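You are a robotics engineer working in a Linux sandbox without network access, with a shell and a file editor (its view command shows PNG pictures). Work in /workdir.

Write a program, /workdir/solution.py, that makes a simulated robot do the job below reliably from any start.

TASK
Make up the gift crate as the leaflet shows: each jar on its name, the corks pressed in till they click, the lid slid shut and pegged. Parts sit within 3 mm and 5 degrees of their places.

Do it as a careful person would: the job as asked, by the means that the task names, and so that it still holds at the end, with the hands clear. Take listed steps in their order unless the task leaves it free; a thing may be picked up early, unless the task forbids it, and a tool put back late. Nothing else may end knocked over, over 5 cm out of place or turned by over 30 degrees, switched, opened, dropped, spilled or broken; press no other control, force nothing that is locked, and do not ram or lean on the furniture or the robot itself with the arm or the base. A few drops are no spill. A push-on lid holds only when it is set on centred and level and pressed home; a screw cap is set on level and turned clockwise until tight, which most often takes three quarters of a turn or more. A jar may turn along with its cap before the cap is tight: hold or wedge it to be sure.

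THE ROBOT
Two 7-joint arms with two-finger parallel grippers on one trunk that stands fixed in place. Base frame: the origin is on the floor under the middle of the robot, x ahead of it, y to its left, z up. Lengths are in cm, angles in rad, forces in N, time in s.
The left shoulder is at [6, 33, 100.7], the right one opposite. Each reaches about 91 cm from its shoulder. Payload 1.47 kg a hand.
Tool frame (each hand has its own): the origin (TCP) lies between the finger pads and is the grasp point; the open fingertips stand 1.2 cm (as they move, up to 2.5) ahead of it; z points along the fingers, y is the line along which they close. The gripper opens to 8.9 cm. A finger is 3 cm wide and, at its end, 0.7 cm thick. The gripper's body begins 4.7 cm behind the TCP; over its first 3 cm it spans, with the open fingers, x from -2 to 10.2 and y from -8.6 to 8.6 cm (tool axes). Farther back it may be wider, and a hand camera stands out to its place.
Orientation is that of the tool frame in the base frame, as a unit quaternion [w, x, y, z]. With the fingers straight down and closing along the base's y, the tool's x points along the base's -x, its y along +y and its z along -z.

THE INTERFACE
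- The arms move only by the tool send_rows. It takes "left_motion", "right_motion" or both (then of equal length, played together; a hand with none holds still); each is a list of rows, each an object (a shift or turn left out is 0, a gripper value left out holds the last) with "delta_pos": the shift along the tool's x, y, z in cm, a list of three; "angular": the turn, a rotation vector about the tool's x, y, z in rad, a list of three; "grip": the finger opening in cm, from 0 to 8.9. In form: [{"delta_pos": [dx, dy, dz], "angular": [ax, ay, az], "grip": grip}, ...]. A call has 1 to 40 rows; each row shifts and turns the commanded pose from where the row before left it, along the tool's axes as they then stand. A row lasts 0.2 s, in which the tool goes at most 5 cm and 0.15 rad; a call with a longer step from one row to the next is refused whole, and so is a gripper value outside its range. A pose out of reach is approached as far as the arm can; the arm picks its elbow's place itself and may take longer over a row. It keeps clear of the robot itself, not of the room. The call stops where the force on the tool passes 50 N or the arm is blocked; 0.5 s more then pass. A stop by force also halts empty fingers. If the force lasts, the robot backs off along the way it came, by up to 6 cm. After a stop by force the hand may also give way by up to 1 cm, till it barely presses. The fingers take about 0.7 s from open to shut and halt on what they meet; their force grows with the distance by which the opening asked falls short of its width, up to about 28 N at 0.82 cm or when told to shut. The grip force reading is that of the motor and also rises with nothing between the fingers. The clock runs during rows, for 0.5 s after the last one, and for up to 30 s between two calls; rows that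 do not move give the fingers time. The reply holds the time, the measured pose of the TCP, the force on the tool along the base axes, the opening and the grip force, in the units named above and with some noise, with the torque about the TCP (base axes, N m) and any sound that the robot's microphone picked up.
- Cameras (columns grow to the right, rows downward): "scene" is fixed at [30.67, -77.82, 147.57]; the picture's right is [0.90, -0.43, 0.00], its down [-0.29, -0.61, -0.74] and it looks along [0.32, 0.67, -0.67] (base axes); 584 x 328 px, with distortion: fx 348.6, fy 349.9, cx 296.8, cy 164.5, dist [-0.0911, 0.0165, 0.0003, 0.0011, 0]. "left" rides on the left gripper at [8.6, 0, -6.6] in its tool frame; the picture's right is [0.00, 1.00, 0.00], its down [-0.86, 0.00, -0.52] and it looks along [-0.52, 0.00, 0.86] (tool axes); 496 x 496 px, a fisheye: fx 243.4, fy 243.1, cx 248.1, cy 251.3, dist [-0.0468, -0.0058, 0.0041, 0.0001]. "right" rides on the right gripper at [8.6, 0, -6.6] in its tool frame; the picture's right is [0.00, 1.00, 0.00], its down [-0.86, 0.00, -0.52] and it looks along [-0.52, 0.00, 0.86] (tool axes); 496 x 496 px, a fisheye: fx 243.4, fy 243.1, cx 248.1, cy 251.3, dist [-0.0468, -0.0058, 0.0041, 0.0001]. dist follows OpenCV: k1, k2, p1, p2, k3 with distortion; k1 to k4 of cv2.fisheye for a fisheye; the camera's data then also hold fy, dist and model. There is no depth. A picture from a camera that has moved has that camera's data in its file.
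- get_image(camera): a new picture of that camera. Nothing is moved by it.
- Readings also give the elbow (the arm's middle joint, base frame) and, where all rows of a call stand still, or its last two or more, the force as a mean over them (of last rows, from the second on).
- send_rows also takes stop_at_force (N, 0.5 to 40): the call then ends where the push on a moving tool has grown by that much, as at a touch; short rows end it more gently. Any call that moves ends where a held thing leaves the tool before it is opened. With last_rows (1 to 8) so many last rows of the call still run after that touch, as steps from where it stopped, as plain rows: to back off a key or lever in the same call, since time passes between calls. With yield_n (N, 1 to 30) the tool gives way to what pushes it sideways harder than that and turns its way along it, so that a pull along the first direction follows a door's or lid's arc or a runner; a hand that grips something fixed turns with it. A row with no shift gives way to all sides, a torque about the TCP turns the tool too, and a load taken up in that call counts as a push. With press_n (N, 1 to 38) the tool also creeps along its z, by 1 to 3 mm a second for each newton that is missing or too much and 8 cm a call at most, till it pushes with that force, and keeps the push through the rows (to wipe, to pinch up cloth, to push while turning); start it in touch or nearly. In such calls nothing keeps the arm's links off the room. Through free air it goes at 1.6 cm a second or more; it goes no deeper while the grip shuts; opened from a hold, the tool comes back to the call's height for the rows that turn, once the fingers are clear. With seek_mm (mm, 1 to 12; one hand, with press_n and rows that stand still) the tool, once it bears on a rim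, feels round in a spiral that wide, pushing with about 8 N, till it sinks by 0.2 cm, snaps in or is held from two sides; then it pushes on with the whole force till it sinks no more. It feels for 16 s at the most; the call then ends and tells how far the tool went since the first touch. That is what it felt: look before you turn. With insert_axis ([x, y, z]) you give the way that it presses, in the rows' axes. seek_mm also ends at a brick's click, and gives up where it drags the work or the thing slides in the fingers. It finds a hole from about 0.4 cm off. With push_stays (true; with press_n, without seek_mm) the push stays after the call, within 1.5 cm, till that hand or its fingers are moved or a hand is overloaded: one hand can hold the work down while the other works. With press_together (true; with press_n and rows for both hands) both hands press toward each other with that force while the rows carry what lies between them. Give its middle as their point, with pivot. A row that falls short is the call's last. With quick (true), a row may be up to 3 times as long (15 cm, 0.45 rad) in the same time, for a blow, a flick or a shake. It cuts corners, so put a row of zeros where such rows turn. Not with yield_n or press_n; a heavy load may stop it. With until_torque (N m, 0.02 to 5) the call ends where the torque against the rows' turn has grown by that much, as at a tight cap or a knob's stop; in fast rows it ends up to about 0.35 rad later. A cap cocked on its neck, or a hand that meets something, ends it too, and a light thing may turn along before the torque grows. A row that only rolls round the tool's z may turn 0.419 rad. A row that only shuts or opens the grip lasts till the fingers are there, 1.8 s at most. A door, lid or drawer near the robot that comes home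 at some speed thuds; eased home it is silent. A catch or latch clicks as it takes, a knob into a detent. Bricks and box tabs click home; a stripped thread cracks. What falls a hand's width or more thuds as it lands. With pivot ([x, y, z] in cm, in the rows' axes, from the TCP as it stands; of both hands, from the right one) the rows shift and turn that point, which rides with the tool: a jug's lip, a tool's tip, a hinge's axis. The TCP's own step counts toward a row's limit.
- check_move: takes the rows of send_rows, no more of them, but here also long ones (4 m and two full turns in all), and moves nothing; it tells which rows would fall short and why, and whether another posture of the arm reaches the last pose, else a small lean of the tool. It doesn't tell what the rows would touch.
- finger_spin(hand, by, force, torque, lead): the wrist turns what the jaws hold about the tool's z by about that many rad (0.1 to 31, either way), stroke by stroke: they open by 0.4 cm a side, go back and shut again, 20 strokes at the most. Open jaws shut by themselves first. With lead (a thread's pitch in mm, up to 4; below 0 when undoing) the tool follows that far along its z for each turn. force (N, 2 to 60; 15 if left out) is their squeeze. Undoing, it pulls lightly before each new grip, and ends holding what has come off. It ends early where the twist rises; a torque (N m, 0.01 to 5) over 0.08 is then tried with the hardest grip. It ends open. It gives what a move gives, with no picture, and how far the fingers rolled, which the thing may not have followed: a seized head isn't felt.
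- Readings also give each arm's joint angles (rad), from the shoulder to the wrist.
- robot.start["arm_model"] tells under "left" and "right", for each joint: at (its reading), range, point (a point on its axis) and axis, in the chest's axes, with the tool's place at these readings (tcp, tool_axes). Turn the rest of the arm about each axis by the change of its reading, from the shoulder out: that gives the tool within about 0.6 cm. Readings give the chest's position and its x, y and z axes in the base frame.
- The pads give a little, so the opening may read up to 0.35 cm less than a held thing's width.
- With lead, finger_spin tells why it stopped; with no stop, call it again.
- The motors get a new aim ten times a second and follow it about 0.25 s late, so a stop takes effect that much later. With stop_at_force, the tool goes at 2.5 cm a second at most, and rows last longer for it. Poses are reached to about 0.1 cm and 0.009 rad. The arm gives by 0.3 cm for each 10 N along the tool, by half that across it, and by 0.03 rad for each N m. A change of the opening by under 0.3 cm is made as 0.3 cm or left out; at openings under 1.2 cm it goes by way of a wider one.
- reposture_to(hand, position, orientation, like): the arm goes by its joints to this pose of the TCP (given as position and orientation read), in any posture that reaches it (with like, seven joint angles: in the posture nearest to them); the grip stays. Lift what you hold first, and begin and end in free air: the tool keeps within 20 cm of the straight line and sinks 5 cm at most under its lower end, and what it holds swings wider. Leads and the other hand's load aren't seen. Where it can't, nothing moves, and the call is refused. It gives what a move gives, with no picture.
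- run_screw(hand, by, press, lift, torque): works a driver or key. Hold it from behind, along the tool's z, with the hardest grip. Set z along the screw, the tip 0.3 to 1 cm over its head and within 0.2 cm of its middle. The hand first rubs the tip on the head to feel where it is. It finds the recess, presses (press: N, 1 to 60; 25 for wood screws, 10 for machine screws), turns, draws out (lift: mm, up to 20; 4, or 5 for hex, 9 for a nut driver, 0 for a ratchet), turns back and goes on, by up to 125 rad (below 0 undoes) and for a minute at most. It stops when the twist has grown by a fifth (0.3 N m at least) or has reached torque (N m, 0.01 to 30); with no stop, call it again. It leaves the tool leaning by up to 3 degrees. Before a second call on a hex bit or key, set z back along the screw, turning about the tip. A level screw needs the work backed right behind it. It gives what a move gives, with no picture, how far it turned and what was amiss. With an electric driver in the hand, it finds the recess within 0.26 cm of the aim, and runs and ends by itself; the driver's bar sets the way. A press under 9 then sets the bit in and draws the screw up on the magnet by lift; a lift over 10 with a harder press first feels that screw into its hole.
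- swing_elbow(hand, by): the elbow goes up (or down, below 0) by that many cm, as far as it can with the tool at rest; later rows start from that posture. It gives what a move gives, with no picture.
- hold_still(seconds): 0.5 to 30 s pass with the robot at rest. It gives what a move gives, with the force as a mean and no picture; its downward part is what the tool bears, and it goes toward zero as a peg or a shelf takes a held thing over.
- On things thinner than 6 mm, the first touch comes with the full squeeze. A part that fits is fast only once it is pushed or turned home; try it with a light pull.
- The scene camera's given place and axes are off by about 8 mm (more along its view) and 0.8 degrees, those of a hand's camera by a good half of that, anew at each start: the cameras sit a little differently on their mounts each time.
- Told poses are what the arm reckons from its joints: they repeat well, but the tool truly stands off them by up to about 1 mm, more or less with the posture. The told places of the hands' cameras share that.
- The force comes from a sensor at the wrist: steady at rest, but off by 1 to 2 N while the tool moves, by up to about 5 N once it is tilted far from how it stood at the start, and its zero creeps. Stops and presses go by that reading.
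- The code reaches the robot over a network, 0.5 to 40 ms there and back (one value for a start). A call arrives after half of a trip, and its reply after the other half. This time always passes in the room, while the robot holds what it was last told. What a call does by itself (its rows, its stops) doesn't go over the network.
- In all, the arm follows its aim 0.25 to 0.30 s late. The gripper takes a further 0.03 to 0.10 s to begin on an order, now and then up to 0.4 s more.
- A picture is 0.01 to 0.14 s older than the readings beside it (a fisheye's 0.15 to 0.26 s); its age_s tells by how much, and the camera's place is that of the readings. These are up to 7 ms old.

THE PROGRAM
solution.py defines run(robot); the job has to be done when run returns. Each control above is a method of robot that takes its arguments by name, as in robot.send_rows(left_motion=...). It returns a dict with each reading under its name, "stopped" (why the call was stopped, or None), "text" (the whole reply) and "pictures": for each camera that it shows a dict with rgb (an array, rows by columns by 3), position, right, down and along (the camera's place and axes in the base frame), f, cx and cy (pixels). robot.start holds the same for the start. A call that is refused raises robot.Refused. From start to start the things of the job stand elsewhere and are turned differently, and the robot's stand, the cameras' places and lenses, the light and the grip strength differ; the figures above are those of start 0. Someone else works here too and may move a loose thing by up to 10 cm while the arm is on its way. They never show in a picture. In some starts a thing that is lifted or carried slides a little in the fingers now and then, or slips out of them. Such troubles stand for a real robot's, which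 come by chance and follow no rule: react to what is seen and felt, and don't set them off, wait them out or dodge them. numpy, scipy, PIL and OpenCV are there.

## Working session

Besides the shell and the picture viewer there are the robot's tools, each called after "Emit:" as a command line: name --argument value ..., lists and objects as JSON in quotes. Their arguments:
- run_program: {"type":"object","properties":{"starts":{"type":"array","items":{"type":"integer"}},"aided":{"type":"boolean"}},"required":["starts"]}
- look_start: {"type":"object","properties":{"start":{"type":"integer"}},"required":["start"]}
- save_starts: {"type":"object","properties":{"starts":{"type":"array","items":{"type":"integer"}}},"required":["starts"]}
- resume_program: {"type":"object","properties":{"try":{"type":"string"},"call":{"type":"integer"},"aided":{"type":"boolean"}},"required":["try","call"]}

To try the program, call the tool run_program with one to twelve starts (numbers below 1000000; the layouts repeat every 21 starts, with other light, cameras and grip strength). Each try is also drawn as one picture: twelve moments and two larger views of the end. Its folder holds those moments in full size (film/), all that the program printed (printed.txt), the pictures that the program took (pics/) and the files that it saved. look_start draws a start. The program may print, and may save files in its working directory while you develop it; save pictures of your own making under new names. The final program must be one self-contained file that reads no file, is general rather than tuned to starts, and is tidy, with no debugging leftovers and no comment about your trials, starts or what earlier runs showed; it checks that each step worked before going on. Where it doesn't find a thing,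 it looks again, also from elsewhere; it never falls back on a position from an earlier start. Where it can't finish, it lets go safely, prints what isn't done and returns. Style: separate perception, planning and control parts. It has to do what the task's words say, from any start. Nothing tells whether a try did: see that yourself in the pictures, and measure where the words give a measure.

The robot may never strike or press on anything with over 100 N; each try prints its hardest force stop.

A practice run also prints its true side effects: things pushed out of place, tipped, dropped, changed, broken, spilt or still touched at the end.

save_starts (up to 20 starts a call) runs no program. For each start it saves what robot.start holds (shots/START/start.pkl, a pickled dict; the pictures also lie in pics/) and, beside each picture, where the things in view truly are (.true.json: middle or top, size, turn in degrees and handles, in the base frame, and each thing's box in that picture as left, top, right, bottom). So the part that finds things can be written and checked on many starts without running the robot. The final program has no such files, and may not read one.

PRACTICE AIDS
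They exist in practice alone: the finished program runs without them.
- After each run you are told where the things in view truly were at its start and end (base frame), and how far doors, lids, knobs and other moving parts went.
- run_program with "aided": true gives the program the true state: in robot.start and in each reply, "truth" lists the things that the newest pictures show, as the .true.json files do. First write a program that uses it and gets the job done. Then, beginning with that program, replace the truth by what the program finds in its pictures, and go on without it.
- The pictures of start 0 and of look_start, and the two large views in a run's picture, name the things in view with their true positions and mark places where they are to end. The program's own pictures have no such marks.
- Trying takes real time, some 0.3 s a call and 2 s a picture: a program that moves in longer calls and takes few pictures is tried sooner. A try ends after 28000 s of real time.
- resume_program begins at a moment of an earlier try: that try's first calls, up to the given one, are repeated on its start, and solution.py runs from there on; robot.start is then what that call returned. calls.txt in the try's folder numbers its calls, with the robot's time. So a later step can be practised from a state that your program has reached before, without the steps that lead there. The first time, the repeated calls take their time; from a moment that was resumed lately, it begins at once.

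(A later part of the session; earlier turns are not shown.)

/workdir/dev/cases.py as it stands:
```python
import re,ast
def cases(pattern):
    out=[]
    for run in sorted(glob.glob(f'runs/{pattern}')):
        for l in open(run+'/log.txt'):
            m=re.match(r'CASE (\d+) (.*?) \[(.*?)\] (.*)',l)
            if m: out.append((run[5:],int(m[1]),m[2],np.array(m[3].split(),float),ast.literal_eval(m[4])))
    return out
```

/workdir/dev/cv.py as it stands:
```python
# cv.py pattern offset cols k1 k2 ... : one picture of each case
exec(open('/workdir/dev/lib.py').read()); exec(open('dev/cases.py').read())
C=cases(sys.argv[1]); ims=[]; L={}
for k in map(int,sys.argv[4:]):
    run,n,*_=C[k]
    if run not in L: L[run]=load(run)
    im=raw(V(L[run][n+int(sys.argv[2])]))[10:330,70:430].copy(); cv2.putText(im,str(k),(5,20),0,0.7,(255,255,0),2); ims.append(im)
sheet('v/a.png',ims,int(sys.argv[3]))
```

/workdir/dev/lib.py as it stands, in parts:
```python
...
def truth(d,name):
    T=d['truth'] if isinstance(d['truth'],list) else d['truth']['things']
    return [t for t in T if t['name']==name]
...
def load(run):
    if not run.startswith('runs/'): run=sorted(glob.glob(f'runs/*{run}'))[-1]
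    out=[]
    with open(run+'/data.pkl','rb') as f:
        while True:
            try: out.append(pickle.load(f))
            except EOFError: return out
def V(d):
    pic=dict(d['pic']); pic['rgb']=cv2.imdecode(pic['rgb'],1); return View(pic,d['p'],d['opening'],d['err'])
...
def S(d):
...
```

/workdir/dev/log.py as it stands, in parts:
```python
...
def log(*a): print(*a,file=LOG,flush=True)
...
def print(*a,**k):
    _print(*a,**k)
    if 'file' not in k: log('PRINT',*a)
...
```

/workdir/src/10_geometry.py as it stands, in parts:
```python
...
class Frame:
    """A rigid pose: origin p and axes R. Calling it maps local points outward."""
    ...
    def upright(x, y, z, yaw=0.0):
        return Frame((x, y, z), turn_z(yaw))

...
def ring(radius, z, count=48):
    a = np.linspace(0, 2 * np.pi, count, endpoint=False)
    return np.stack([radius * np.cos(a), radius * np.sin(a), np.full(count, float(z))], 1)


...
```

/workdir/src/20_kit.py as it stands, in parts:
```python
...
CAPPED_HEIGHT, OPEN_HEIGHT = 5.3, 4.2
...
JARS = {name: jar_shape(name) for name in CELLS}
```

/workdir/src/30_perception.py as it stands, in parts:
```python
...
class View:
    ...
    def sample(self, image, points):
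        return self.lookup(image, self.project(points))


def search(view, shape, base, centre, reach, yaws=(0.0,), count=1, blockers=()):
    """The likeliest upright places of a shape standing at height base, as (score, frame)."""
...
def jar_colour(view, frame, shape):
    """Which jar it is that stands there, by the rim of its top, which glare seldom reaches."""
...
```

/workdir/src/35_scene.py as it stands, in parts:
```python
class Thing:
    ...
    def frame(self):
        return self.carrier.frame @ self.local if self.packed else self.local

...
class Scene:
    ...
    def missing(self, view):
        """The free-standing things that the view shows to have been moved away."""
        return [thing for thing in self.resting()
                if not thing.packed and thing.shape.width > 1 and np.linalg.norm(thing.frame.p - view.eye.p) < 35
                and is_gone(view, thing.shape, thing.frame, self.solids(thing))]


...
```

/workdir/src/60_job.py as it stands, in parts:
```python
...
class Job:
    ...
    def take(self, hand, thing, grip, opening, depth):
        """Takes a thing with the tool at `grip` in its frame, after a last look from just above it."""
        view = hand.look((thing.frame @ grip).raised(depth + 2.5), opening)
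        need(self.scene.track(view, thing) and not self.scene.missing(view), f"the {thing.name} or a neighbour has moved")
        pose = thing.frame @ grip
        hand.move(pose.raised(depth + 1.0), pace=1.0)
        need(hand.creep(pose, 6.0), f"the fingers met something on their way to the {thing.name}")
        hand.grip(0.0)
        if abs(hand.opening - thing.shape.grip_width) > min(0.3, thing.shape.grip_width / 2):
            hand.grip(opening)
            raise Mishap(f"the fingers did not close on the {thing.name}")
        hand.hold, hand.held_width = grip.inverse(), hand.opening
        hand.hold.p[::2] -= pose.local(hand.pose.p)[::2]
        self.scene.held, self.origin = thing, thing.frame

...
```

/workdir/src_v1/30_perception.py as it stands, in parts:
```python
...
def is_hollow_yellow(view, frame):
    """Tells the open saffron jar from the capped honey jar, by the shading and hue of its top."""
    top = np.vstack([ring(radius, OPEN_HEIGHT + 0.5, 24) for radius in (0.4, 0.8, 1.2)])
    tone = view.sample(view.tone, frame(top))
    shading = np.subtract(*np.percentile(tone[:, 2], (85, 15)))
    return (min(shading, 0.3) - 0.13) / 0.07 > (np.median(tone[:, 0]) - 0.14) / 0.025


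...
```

```bash
cd /workdir; python3 - <<'E'
exec(open('/workdir/dev/lib.py').read())
for run in ('020_start38','020_start43','020_start47'):
    L=open(f'runs/{run}/log.txt').read().split('\n'); D=load(run)
    for i,l in enumerate(L):
        if 'neighbour' in l:
            n=int(re.search(r'PIC (\d+)',[q for q in L[:i] if ' PIC ' in q][-1])[1]); d=D[n]; sc=S(d)
            print(run,n,l[5:30],L[i-1][3:130],[(t.name,t.frame.p.round(1),[q['centre'] for q in truth(d,t.name)][:3]) for t in sc.missing(V(d))])
D=load('020_start37')
for d in D[13:40]:
    if 'find' not in d['where'] or d['side']=='right': continue
    v=V(d); t=truth(d,'saffron jar')
    if not t: continue
    fr=Frame.upright(*t[0]['centre'][:2],74); r=search(v,JARS['saffron'],74,fr.p,2)
    tone = v.sample(v.tone, fr(np.vstack([ring(radius, OPEN_HEIGHT + 0.5, 24) for radius in (0.4, 0.8, 1.2)])))
    print(d['n'],r and round(r[0][0],2),jar_colour(v,fr,JARS['saffron']),np.subtract(*np.percentile(tone[:, 2], (85, 15))).round(2),np.median(tone[:,0]).round(2),[ (t.name,t.frame.p[:2].round(1)) for t in S(d).things if t.name=='honey jar'])
E
```

```text
020_start38 38 the short divider or a ne fit wood6 [ 57.83 -28.15  74.4 ] y-2.7 t0.0 moved [-0.22  0.    0.  ] n58 sh0.97 dbt0.23 short divider err [-0.17 -0.05] []
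020_start43 49 the pesto jar or a neighb fit pesto2 [82.71 34.56 74.  ] y0.0 t0.0 moved [0.03 0.   0.  ] n0 sh0.00 dbt2.00 salt jar err [8.71 1.16] [('pesto jar', array([82.4, 34.6, 74. ]), [[92.0, 31.4, 76.6]])]
020_start47 25 the long divider or a nei fit wood13 [60.21 -8.21 74.4 ] y-87.2 t0.0 moved [-0.03  0.01  0.  ] n109 sh1.00 dbt2.00 long divider err [ 0.11 -0.11] []
020_start47 71 the juniper jar or a neig fit juniper2 [67.45 21.69 74.  ] y0.0 t0.0 moved [0.03 0.02 0.  ] n50 sh0.59 dbt0.02 juniper jar err [ 0.05 -0.01] []
020_start47 107 the lid or a neighbour ha fit wood15 [ 72.99 -39.02  74.  ] y-93.9 t0.0 moved [ 0.15 -0.03  0.  ] n89 sh0.31 dbt0.04 sliding lid err [-6.31  0.08] [('lid', array([ 72.8, -39.5,  74. ]), [])]
13 0.48 salt 0.54 -0.04 []
14 0.55 saffron 1.04 0.13 []
15 0.75 saffron 0.62 0.1 [('honey jar', array([74.2, 17.3]))]
16 0.87 saffron 0.28 0.1 [('honey jar', array([74.2, 17.3]))]
17 0.49 saffron 1.09 0.14 [('honey jar', array([74.2, 17.3]))]
23 0.59 salt 0.75 -0.02 [('honey jar', array([74.2, 17.3]))]
24 0.74 saffron 0.62 0.11 [('honey jar', array([74.2, 17.3]))]
25 0.84 saffron 0.27 0.11 [('honey jar', array([74.2, 17.3]))]
26 0.6 saffron 1.09 0.12 [('honey jar', array([74.2, 17.3]))]
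27 0.69 saffron 1.11 0.13 [('honey jar', array([74.2, 17.3]))]
34 0.47 salt 0.52 -0.03 []
35 0.54 saffron 1.03 0.13 []
36 0.76 saffron 0.67 0.1 [('honey jar', array([74.2, 17.4]))]
37 0.88 saffron 0.28 0.1 [('honey jar', array([74.2, 17.4]))]
38 0.47 saffron 1.1 0.14 [('honey jar', array([74.2, 17.4]))]
```

```bash
cd /workdir; wc -l src/*.py; ls dev runs | head -100
```

```text
   14 src/00_head.py
  204 src/10_geometry.py
  191 src/20_kit.py
  350 src/30_perception.py
  100 src/35_scene.py
  334 src/40_planning.py
  170 src/50_control.py
  104 src/55_survey.py
  344 src/60_job.py
 1811 total
dev:
b.sh
ba.py
base.py
cal0.pkl
cals.pkl
cam.py
cases.py
collect.py
collect2.py
common.py
cv.py
drop.py
e1.py
e2.py
ed.py
l.sh
lib.py
log.py
m1.py
m2.py
pv.py
rs.py
show.py
skip.py
t.py
t_cal.py
t_det.py
t_ov.py
t_plan.py
t_surv.py
topng.py

runs:
002_start1
003_start0
004_start0
005_start0
006_start1
007_start10
007_start12
007_start16
007_start18
007_start3
007_start4
007_start5
007_start6
007_start7
007_start8
008_start1
008_start4
009_start1
009_start7
010_start1
011_start1
012_start9
013_start9
014_start1
014_start4
014_start9
015_start0
015_start2
015_start3
015_start4
015_start5
015_start6
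015_start7
015_start8
016_start4
016_start6
017_start11
017_start13
017_start14
017_start15
017_start17
017_start19
017_start2
017_start23
017_start3
017_start6
017_start7
017_start8
018_start8
019_start24
019_start25
019_start26
019_start27
019_start28
019_start29
019_start30
019_start31
019_start32
019_start33
019_start34
019_start35
020_start36
020_start37
020_start38
020_start39
020_start40
```

```bash
cd /workdir; cat src/00_head.py src/10_geometry.py src/20_kit.py
```

```text
"""Makes up the gift crate: dividers, jars, corks, lid and pegs, in the leaflet's order.

The file has these parts: geometry and the robot's build, the kit's shapes, perception,
planning, control, and the job itself. Lengths are in cm, angles in rad, forces in N.
"""
import re
from itertools import product

import cv2
import numpy as np
from scipy import ndimage
from scipy.optimize import least_squares
from scipy.spatial import ConvexHull
from scipy.spatial.transform import Rotation
# ======================================================================================
# Geometry: frames and solids
# ======================================================================================

UP = np.array([0.0, 0.0, 1.0])


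def unit(v):
    return v / (np.linalg.norm(v, axis=-1, keepdims=True) + 1e-12)


def wrap(angle, period=2 * np.pi):
    return (angle + period / 2) % period - period / 2


def turn(vector):
    """Rotation matrix of a rotation vector."""
    return Rotation.from_rotvec(vector).as_matrix()


def turn_z(angle):
    c, s = np.cos(angle), np.sin(angle)
    return np.array([[c, -s, 0.0], [s, c, 0.0], [0.0, 0.0, 1.0]])


def turned(points, axes):
    """One copy of the points for each of a stack of orientations."""
    return points @ np.swapaxes(axes, -1, -2)


def turn_vector(matrix):
    return Rotation.from_matrix(matrix).as_rotvec()


def heading(v):
    return float(np.arctan2(v[1], v[0]))


class Frame:
    """A rigid pose: origin p and axes R. Calling it maps local points outward."""

    def __init__(self, p=(0.0, 0.0, 0.0), R=None):
        self.p = np.array(p, float)
        self.R = np.eye(3) if R is None else np.array(R, float)

    @staticmethod
    def upright(x, y, z, yaw=0.0):
        return Frame((x, y, z), turn_z(yaw))

    def __call__(self, points):
        return np.asarray(points, float) @ self.R.T + self.p

    def __matmul__(self, other):
        return Frame(self(other.p), self.R @ other.R)

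    def local(self, points):
        return (np.asarray(points, float) - self.p) @ self.R

    def inverse(self):
        return Frame(-self.p @ self.R, self.R.T)

    def shifted(self, vector):
        return Frame(self.p + vector, self.R)

    def raised(self, height):
        return self.shifted(UP * height)

    def nudged(self, step):
        """The frame after a shift step[:3] and a turn step[3:6] in its own axes."""
        return self @ Frame(step[:3], turn(step[3:6]))

    @property
    def yaw(self):
        return heading(self.R[:, 0])

    @property
    def tilt(self):
        return float(np.arccos(np.clip(self.R[2, 2], -1.0, 1.0)))


class Solid:
    """A box, or a cylinder along z (round=True), given by its middle and half sizes."""

    def __init__(self, frame, half, round=False):
        self.frame, self.half, self.round = frame, np.array(half, float), round

    @staticmethod
    def box(xs, ys, zs):
        low, high = np.sort([xs, ys, zs]).T
        return Solid(Frame((low + high) / 2), (high - low) / 2)

    @staticmethod
    def cylinder(radius, zs):
        return Solid(Frame((0, 0, np.mean(zs))), (radius, radius, (zs[1] - zs[0]) / 2), True)

    def placed(self, frame):
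        return Solid(frame @ self.frame, self.half, self.round)

    def grown(self, by):
        return Solid(self.frame, self.half + by, self.round)

    def hides(self, eye, points):
        """Which points lie behind this solid, seen from the eye."""
        o = self.frame.local(eye)
        d = self.frame.local(points) - o
        d = np.where(np.abs(d) < 1e-9, 1e-9, d)
        half = self.half
        a, b = (-half - o) / d, (half - o) / d
        enter, leave = np.minimum(a, b).max(-1), np.maximum(a, b).min(-1)
        if self.round:
            dd, od = (d[..., :2] ** 2).sum(-1), d[..., :2] @ o[:2]
            root = np.sqrt(np.maximum(od ** 2 - dd * (o[:2] @ o[:2] - half[0] ** 2), 0))
            enter, leave = np.maximum(enter, (-od - root) / dd), np.minimum(leave, (root - od) / dd)
        return (enter < leave) & (leave > 0) & (enter < 1)

    def corners(self):
        if self.round:
            return self.frame(np.vstack([ring(self.half[0], z, 32) for z in (-self.half[2], self.half[2])]))
        return self.frame(np.array(list(product((-1, 1), repeat=3))) * self.half)


def ring(radius, z, count=48):
    a = np.linspace(0, 2 * np.pi, count, endpoint=False)
    return np.stack([radius * np.cos(a), radius * np.sin(a), np.full(count, float(z))], 1)


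def line(a, b, spacing):
    a, b = np.array(a, float), np.array(b, float)
    return np.linspace(a, b, max(2, int(np.ceil(np.linalg.norm(b - a) / spacing)) + 1))


# ======================================================================================
# The robot's build
# ======================================================================================

SIDES = ("left", "right")
SHOULDER = {"left": np.array([6.0, 33.0, 100.7]), "right": np.array([6.0, -33.0, 100.7])}
WRIST_BEHIND, WRIST_ASIDE = 24.7, 7.6    # the wrist's centre, from the TCP and the tool's axis
MAX_STRETCH = 63.6                       # shoulder to wrist centre, short of a straight elbow
WIDE_OPEN = 8.9
TIP_THICK, TIP_LONG = 0.72, 0.75         # the thin end of a finger
FINGER_THICK, FINGER_LONG = 1.36, 3.95   # the finger up to where its link slants outward
LENS = np.array([8.6, 0.0, -6.6])        # hand camera in the tool frame
LENS_AXIS = unit(np.array([-0.52, 0.0, 0.86]))
FINGERS_DOWN = np.diag([1.0, -1.0, -1.0])


def tool_axes(yaw, lean=0.0, roll=0.0):
    """Fingers down with the camera towards yaw; lean swings the fingertips that way too."""
    return turn(np.multiply.outer(yaw, UP)) @ turn([roll, -lean, 0.0]) @ FINGERS_DOWN


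def tool_angles(R):
    """The yaw, lean and roll that tool_axes turns into R."""
    m = R @ FINGERS_DOWN
    yaw = np.arctan2(m[1, 0] - m[0, 1], m[0, 0] + m[1, 1])
    swing = turn_vector(turn_z(-yaw) @ m)
    return np.array([yaw, -swing[1], swing[0]])


def bearing(side, point):
    """Direction from a shoulder to a point."""
    return heading(np.asarray(point)[:2] - SHOULDER[side][:2])


def stretch(side, p, R):
    """How far the wrist's centre has to be from the shoulder; takes stacks of poses too."""
    axis = R[..., 2]
    wrist = p - WRIST_BEHIND * axis - SHOULDER[side]
    along = (wrist * axis).sum(-1)
    aside = np.linalg.norm(wrist - along[..., None] * axis, axis=-1)
    return np.hypot(along, aside - WRIST_ASIDE)


def tip_ahead(opening):
    """How far the fingertips stand ahead of the TCP; their links swing them forward."""
    return np.sqrt(5.5 ** 2 - (opening / 2 - 0.9) ** 2) - 3.0


def gripper_solids(opening):
    """The gripper in its tool frame, as far as it gets into its camera's way."""
    tip, inner = tip_ahead(opening), opening / 2
    solids = [Solid.box((-2.3, 3.3), (-5.6, 5.6), (-22.0, -4.1))]
    for s in (-1, 1):
        solids += [Solid.box((-1.5, 1.5), (s * inner, s * (inner + TIP_THICK)), (tip - TIP_LONG, tip)),
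                   Solid.box((-1.5, 1.5), (s * inner, s * (inner + FINGER_THICK)), (tip - 7.0, tip - TIP_LONG)),
                   Solid(Frame((0, s * (inner + 2.5), tip - 6.0), turn([s * 0.86, 0, 0])), (1.4, 1.0, 2.8))]
    return solids


def gripper_points(opening):
    """Points on the edges of the gripper that could touch something, from the middle of its tips."""
    inner, body = opening / 2, -4.2 - tip_ahead(opening)
    profile = [(0.0, 0.0), (TIP_THICK, 0.0), (FINGER_THICK, -TIP_LONG), (FINGER_THICK, -FINGER_LONG),
               (FINGER_THICK + 3.2, -FINGER_LONG - 3.2)]
    parts = []
    for s in (-1, 1):
        corners = np.array([[(x, s * (inner + y), z) for y, z in profile] for x in (-1.5, 1.5)])
        parts += [line(corners[0, k], corners[1, k], 0.4) for k in range(4)]
        parts += [line(edge[k], edge[k + 1], 0.45)[1:] for edge in corners for k in (2, 3)]
    for xs, half, z in (((-2.6, 3.4), 5.6, body), ((6.6, 10.5), 2.4, body - 1.4), ((-5.8, -2.6), 2.1, body - 3.0)):
        loop = [(xs[0], -half, z), (xs[1], -half, z), (xs[1], half, z), (xs[0], half, z)]
        parts += [line(loop[k - 1], loop[k], 0.9)[1:] for k in range(4)]
    return np.vstack(parts)
# ======================================================================================
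# The kit: shapes and colours of its parts, each in a frame under its middle
# ======================================================================================

TABLE_TOP = 74.0
TABLE_RGB = np.array([86.0, 109.0, 132.0])
# Colour under the light that gives the table TABLE_RGB, and the spread of its tone.
COLOURS = {
    "table": (TABLE_RGB, (0.10, 0.10, 1.2)),
    "wood": ((150, 126, 84), (0.16, 0.25, 1.0)),
    "cork": ((140, 113, 77), (0.12, 0.18, 0.7)),
    "bar": ((84, 57, 41), (0.13, 0.16, 0.5)),
    "hole": ((30, 24, 18), (0.30, 0.40, 0.5)),
    "pesto": ((71, 116, 50), (0.20, 0.35, 0.9)),
    "olive": ((45, 44, 47), (0.08, 0.09, 0.35)),
    "pepper": ((133, 42, 33), (0.25, 0.25, 0.9)),
    "honey": ((170, 143, 56), (0.12, 0.28, 0.7)),
    "salt": ((176, 182, 184), (0.07, 0.08, 0.33)),
    "chilli": ((160, 96, 40), (0.18, 0.35, 0.8)),
    "juniper": ((60, 48, 86), (0.16, 0.22, 0.8)),
    "saffron": ((168, 150, 44), (0.12, 0.35, 0.8)),
}
BACK_ROW = ("pesto", "olive", "pepper", "honey")
FRONT_ROW = ("salt", "chilli", "juniper", "saffron")

# The crate's x runs towards its low end, where the lid goes in; its y points to the back.
PITCH = 6.4
FLOOR, RIM, SILL = 0.6, 7.4, 6.3
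GUIDE_TOP = 4.5
CELLS = {name: np.array([PITCH * (i - 1.5), y, FLOOR])
         for row, y in ((BACK_ROW, PITCH / 2), (FRONT_ROW, -PITCH / 2)) for i, name in enumerate(row)}
HOLES = [np.array([13.6, y, SILL]) for y in (4.0, -4.0)]
DIVIDER_HEIGHT, STAND_LIFT = 3.6, 0.4
LID_PLATE, BAR_X, BAR_TOP = 0.42, 12.76, 1.93
CAPPED_HEIGHT, OPEN_HEIGHT = 5.3, 4.2
CORK_RADIUS, CORK_PLUG, CORK_HEIGHT = 1.76, 0.75, 1.9
PEG_SHANK, PEG_HEIGHT = 3.1, 4.5


class Outline:
    """The silhouette of a convex set of points; it may be known to show one colour against another."""

    def __init__(self, points, inside=None, outside="table", spot=False):
        self.points, self.spot = np.asarray(points, float), spot
        self.colours = (inside, outside) if inside else None

    def trace(self, eye, spacing):
        """Points on the silhouette seen from the eye, and the way it runs at each."""
        ahead = unit(self.points.mean(0) - eye)
        across = unit(np.cross(ahead, [0.31, 0.57, 0.76]))
        rays = self.points - eye
        flat = rays @ np.stack([across, np.cross(ahead, across)], 1) / np.maximum(rays @ ahead, 1e-3)[:, None]
        loop = self.points[ConvexHull(flat, qhull_options="QJ").vertices]
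        return sample_segments(loop, np.roll(loop, -1, 0), spacing)


class Edges:
    """The border of a flat upward face, given anticlockwise from above, with sides left out."""

    spot = False

    def __init__(self, corners, z, inside, outside="table", sides=None):
        loop = np.c_[corners, np.full(len(corners), z)]
        sides = list(range(len(loop))) if sides is None else list(sides)
        self.starts, self.ends = loop[sides], np.roll(loop, -1, 0)[sides]
        self.colours = (inside, outside)

    def trace(self, eye, spacing):
        points, ways = sample_segments(self.starts, self.ends, spacing)
        return points, -ways


def sample_segments(starts, ends, spacing):
    lengths = np.linalg.norm(ends - starts, axis=1)
    bounds = np.r_[0, np.cumsum(lengths)]
    count = max(16, int(bounds[-1] / spacing))
    at = (np.arange(count) + 0.5) * bounds[-1] / count
    index = np.searchsorted(bounds, at) - 1
    ways = unit(ends - starts)[index]
    return starts[index] + ways * (at - bounds[index])[:, None], ways


def rectangle(xs, ys):
    return np.array([(xs[0], ys[0]), (xs[1], ys[0]), (xs[1], ys[1]), (xs[0], ys[1])], float)


def lathe(*profile):
    return np.vstack([ring(radius, z) for radius, z in profile])


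def prism(corners, zs):
    return np.vstack([np.c_[corners, np.full(len(corners), z)] for z in zs])


class Shape:
    """A kind of part: its colour, plan and heights for the search, its contours and its solids.

    The contours show from above while it stands; the silhouette shows from any side and on any ground.
    """

    def __init__(self, colour, plan, heights, contours, solids, silhouette=None, stand=(), min_score=0.5):
        self.colour, self.plan, self.heights, self.min_score = colour, np.array(plan, float), heights, min_score
        self.contours, self.silhouette, self.solids = contours, silhouette or contours, solids
        self.stand, self.lift = stand, STAND_LIFT if stand else 0.0
        self.round = len(plan) > 8
        self.radius = float(np.linalg.norm(self.plan, axis=1).max())
        self.width = self.grip_width = float(np.ptp(self.plan, axis=0).min())
        corners = np.c_[self.plan, np.zeros(len(plan))]
        self.underside = np.vstack([line(corners[k - 1], corners[k], 0.5)[1:] for k in range(len(plan))])


def name_dots():
    return [Outline(ring(1.1, 0) + CELLS[name] + (0, 0.8, 0), name, "wood", spot=True) for name in CELLS]


def crate_shape():
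    outer, inner = rectangle((-13.6, 14.4), (-7.2, 7.2)), rectangle((-12.8, 12.0), (-6.4, 6.4))
    contours = [Edges(outer, RIM, "wood", sides=(0, 2, 3)),
                Edges(inner[::-1], RIM, "wood", "hole", sides=(0, 2, 3)),
                Edges(rectangle((12.8, 14.4), (-6.2, 6.2)), SILL, "wood", sides=(1,)),
                Edges(rectangle((12.8, 14.4), (-6.2, 6.2)), SILL, "wood", "hole", sides=(3,))]
    contours += [Outline(ring(0.36, 0) + hole, "hole", "wood", spot=True) for hole in HOLES]
    solids = [Solid.box((-13.6, 14.4), (-7.2, 7.2), (0, FLOOR)),
              Solid.box((-13.6, -12.8), (-7.2, 7.2), (0, RIM)),
              Solid.box((12.8, 14.4), (-7.2, 7.2), (0, SILL)),
              Solid.box((-13.6, 14.4), (6.4, 7.2), (0, RIM)),
              Solid.box((-13.6, 14.4), (-7.2, -6.4), (0, RIM))]
    for s in (-1, 1):
        solids += [Solid.box((x - 0.6, x + 0.6), (s * 5.6, s * 6.4), (0, GUIDE_TOP)) for x in (-PITCH, 0, PITCH)]
        solids += [Solid.box((s * 12.0, s * 12.8), (-0.6, 0.6), (0, GUIDE_TOP))]
    return Shape("wood", outer, (0, RIM), contours + name_dots(), solids, min_score=0.28)


def divider_shape(length, clips_at):
    half, top = length / 2, DIVIDER_HEIGHT
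    side = [(-half, 0), (half, 0), (half, top - 0.3), (half - 0.3, top), (0.3 - half, top), (-half, top - 0.3)]
    points = [(x, y, z) for x, z in side for y in (-0.15, 0.15)]
    stand = [Solid.box((x - 0.9, x + 0.9), (-2.3, 2.3), (-STAND_LIFT, 1.1)) for x in (-clips_at, clips_at)]
    stand.append(Solid.box((-clips_at, clips_at), (-0.5, 0.5), (-STAND_LIFT, 0.0)))
    return Shape("wood", rectangle((-half, half), (-0.15, 0.15)), (0, top), [Outline(points, "wood")],
                 [Solid.box((-half, half), (-0.15, 0.15), (0, top))], [Outline(points)], stand, 0.38)


def jar_shape(name):
    if name in BACK_ROW:
        top, radius, rings = CAPPED_HEIGHT, 2.08, [ring(2.08, CAPPED_HEIGHT - 0.11)]
    else:
        top, radius, rings = OPEN_HEIGHT, 2.02, [ring(2.0, OPEN_HEIGHT - 0.06), ring(1.46, OPEN_HEIGHT - 0.2)]
    body = np.vstack([lathe((1.95, 0.0), (2.1, 0.3), (2.1, 3.0)), rings[0]])
    return Shape(name, ring(radius, 0, 24)[:, :2], (2.2, top), [Outline(points) for points in rings],
                 [Solid.cylinder(2.1, (0, top))], [Outline(body)] + [Outline(points) for points in rings])


def cork_shape():
    top = ring(CORK_RADIUS, CORK_HEIGHT)
    head = np.vstack([ring(CORK_RADIUS, CORK_PLUG), top])
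    plug = lathe((1.35, 0.0), (1.42, CORK_PLUG))
    solids = [Solid.cylinder(CORK_RADIUS, (CORK_PLUG, CORK_HEIGHT)), Solid.cylinder(1.4, (0, CORK_PLUG))]
    return Shape("cork", top[::2, :2], (CORK_PLUG, CORK_HEIGHT), [Outline(top)], solids,
                 [Outline(head), Outline(top), Outline(plug)], min_score=0.6)


def lid_shape():
    plate = [(-13.53, 6.4), (-13.53, -6.4), (-12.7, -6.72), (11.95, -6.72), (11.95, 6.72), (-12.7, 6.72)]
    contours = [Edges(plate, LID_PLATE, "wood", sides=(0, 2, 4)),
                Edges(plate, LID_PLATE, "wood", "bar", sides=(3,)),
                Edges(rectangle((12.0, 13.6), (-6.3, 6.3)), BAR_TOP, "bar", sides=(0, 1, 2)),
                Edges(rectangle((-10.35, 8.74), (-4.53, 4.53)), LID_PLATE, "wood", "wood")]
    contours += [Outline(ring(0.36, BAR_TOP) + (BAR_X, hole[1], 0), "hole", "bar", spot=True) for hole in HOLES]
    solids = [Solid.box((-13.6, 12.0), (-6.75, 6.75), (0, LID_PLATE)),
              Solid.box((12.0, 13.6), (-6.25, 6.25), (0, BAR_TOP))]
    return Shape("wood", rectangle((-13.6, 13.9), (-6.75, 6.75)), (0, LID_PLATE), contours, solids)


def peg_shape():
    head = lathe((0.8, PEG_SHANK), (0.8, PEG_HEIGHT - 0.12), (0.7, PEG_HEIGHT))
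    shank = lathe((0.15, 0.0), (0.25, 0.25), (0.25, PEG_SHANK))
    solids = [Solid.cylinder(0.8, (PEG_SHANK, PEG_HEIGHT)), Solid.cylinder(0.25, (0, PEG_SHANK))]
    return Shape("pepper", ring(0.8, 0, 16)[:, :2], (PEG_SHANK, PEG_HEIGHT), [Outline(head)], solids,
                 [Outline(head), Outline(shank)], [Solid.cylinder(2.9, (-STAND_LIFT, 2.0))], 0.42)


def leaflet_solids():
    """The leaflet leans back from its foot; x runs along the foot and y away from the robot."""
    return [Solid.box((-22.0, 22.0), (0.47 * z - 0.5, 18.0), (z, z + 1.5)) for z in np.arange(0.0, 27.0, 1.5)]


CRATE, LID, CORK, PEG = crate_shape(), lid_shape(), cork_shape(), peg_shape()
LID.grip_width, CRATE.grip_width = 1.6, 0.8
LONG_DIVIDER, SHORT_DIVIDER = divider_shape(25.5, 9.6), divider_shape(12.7, 4.2)
JARS = {name: jar_shape(name) for name in CELLS}
```

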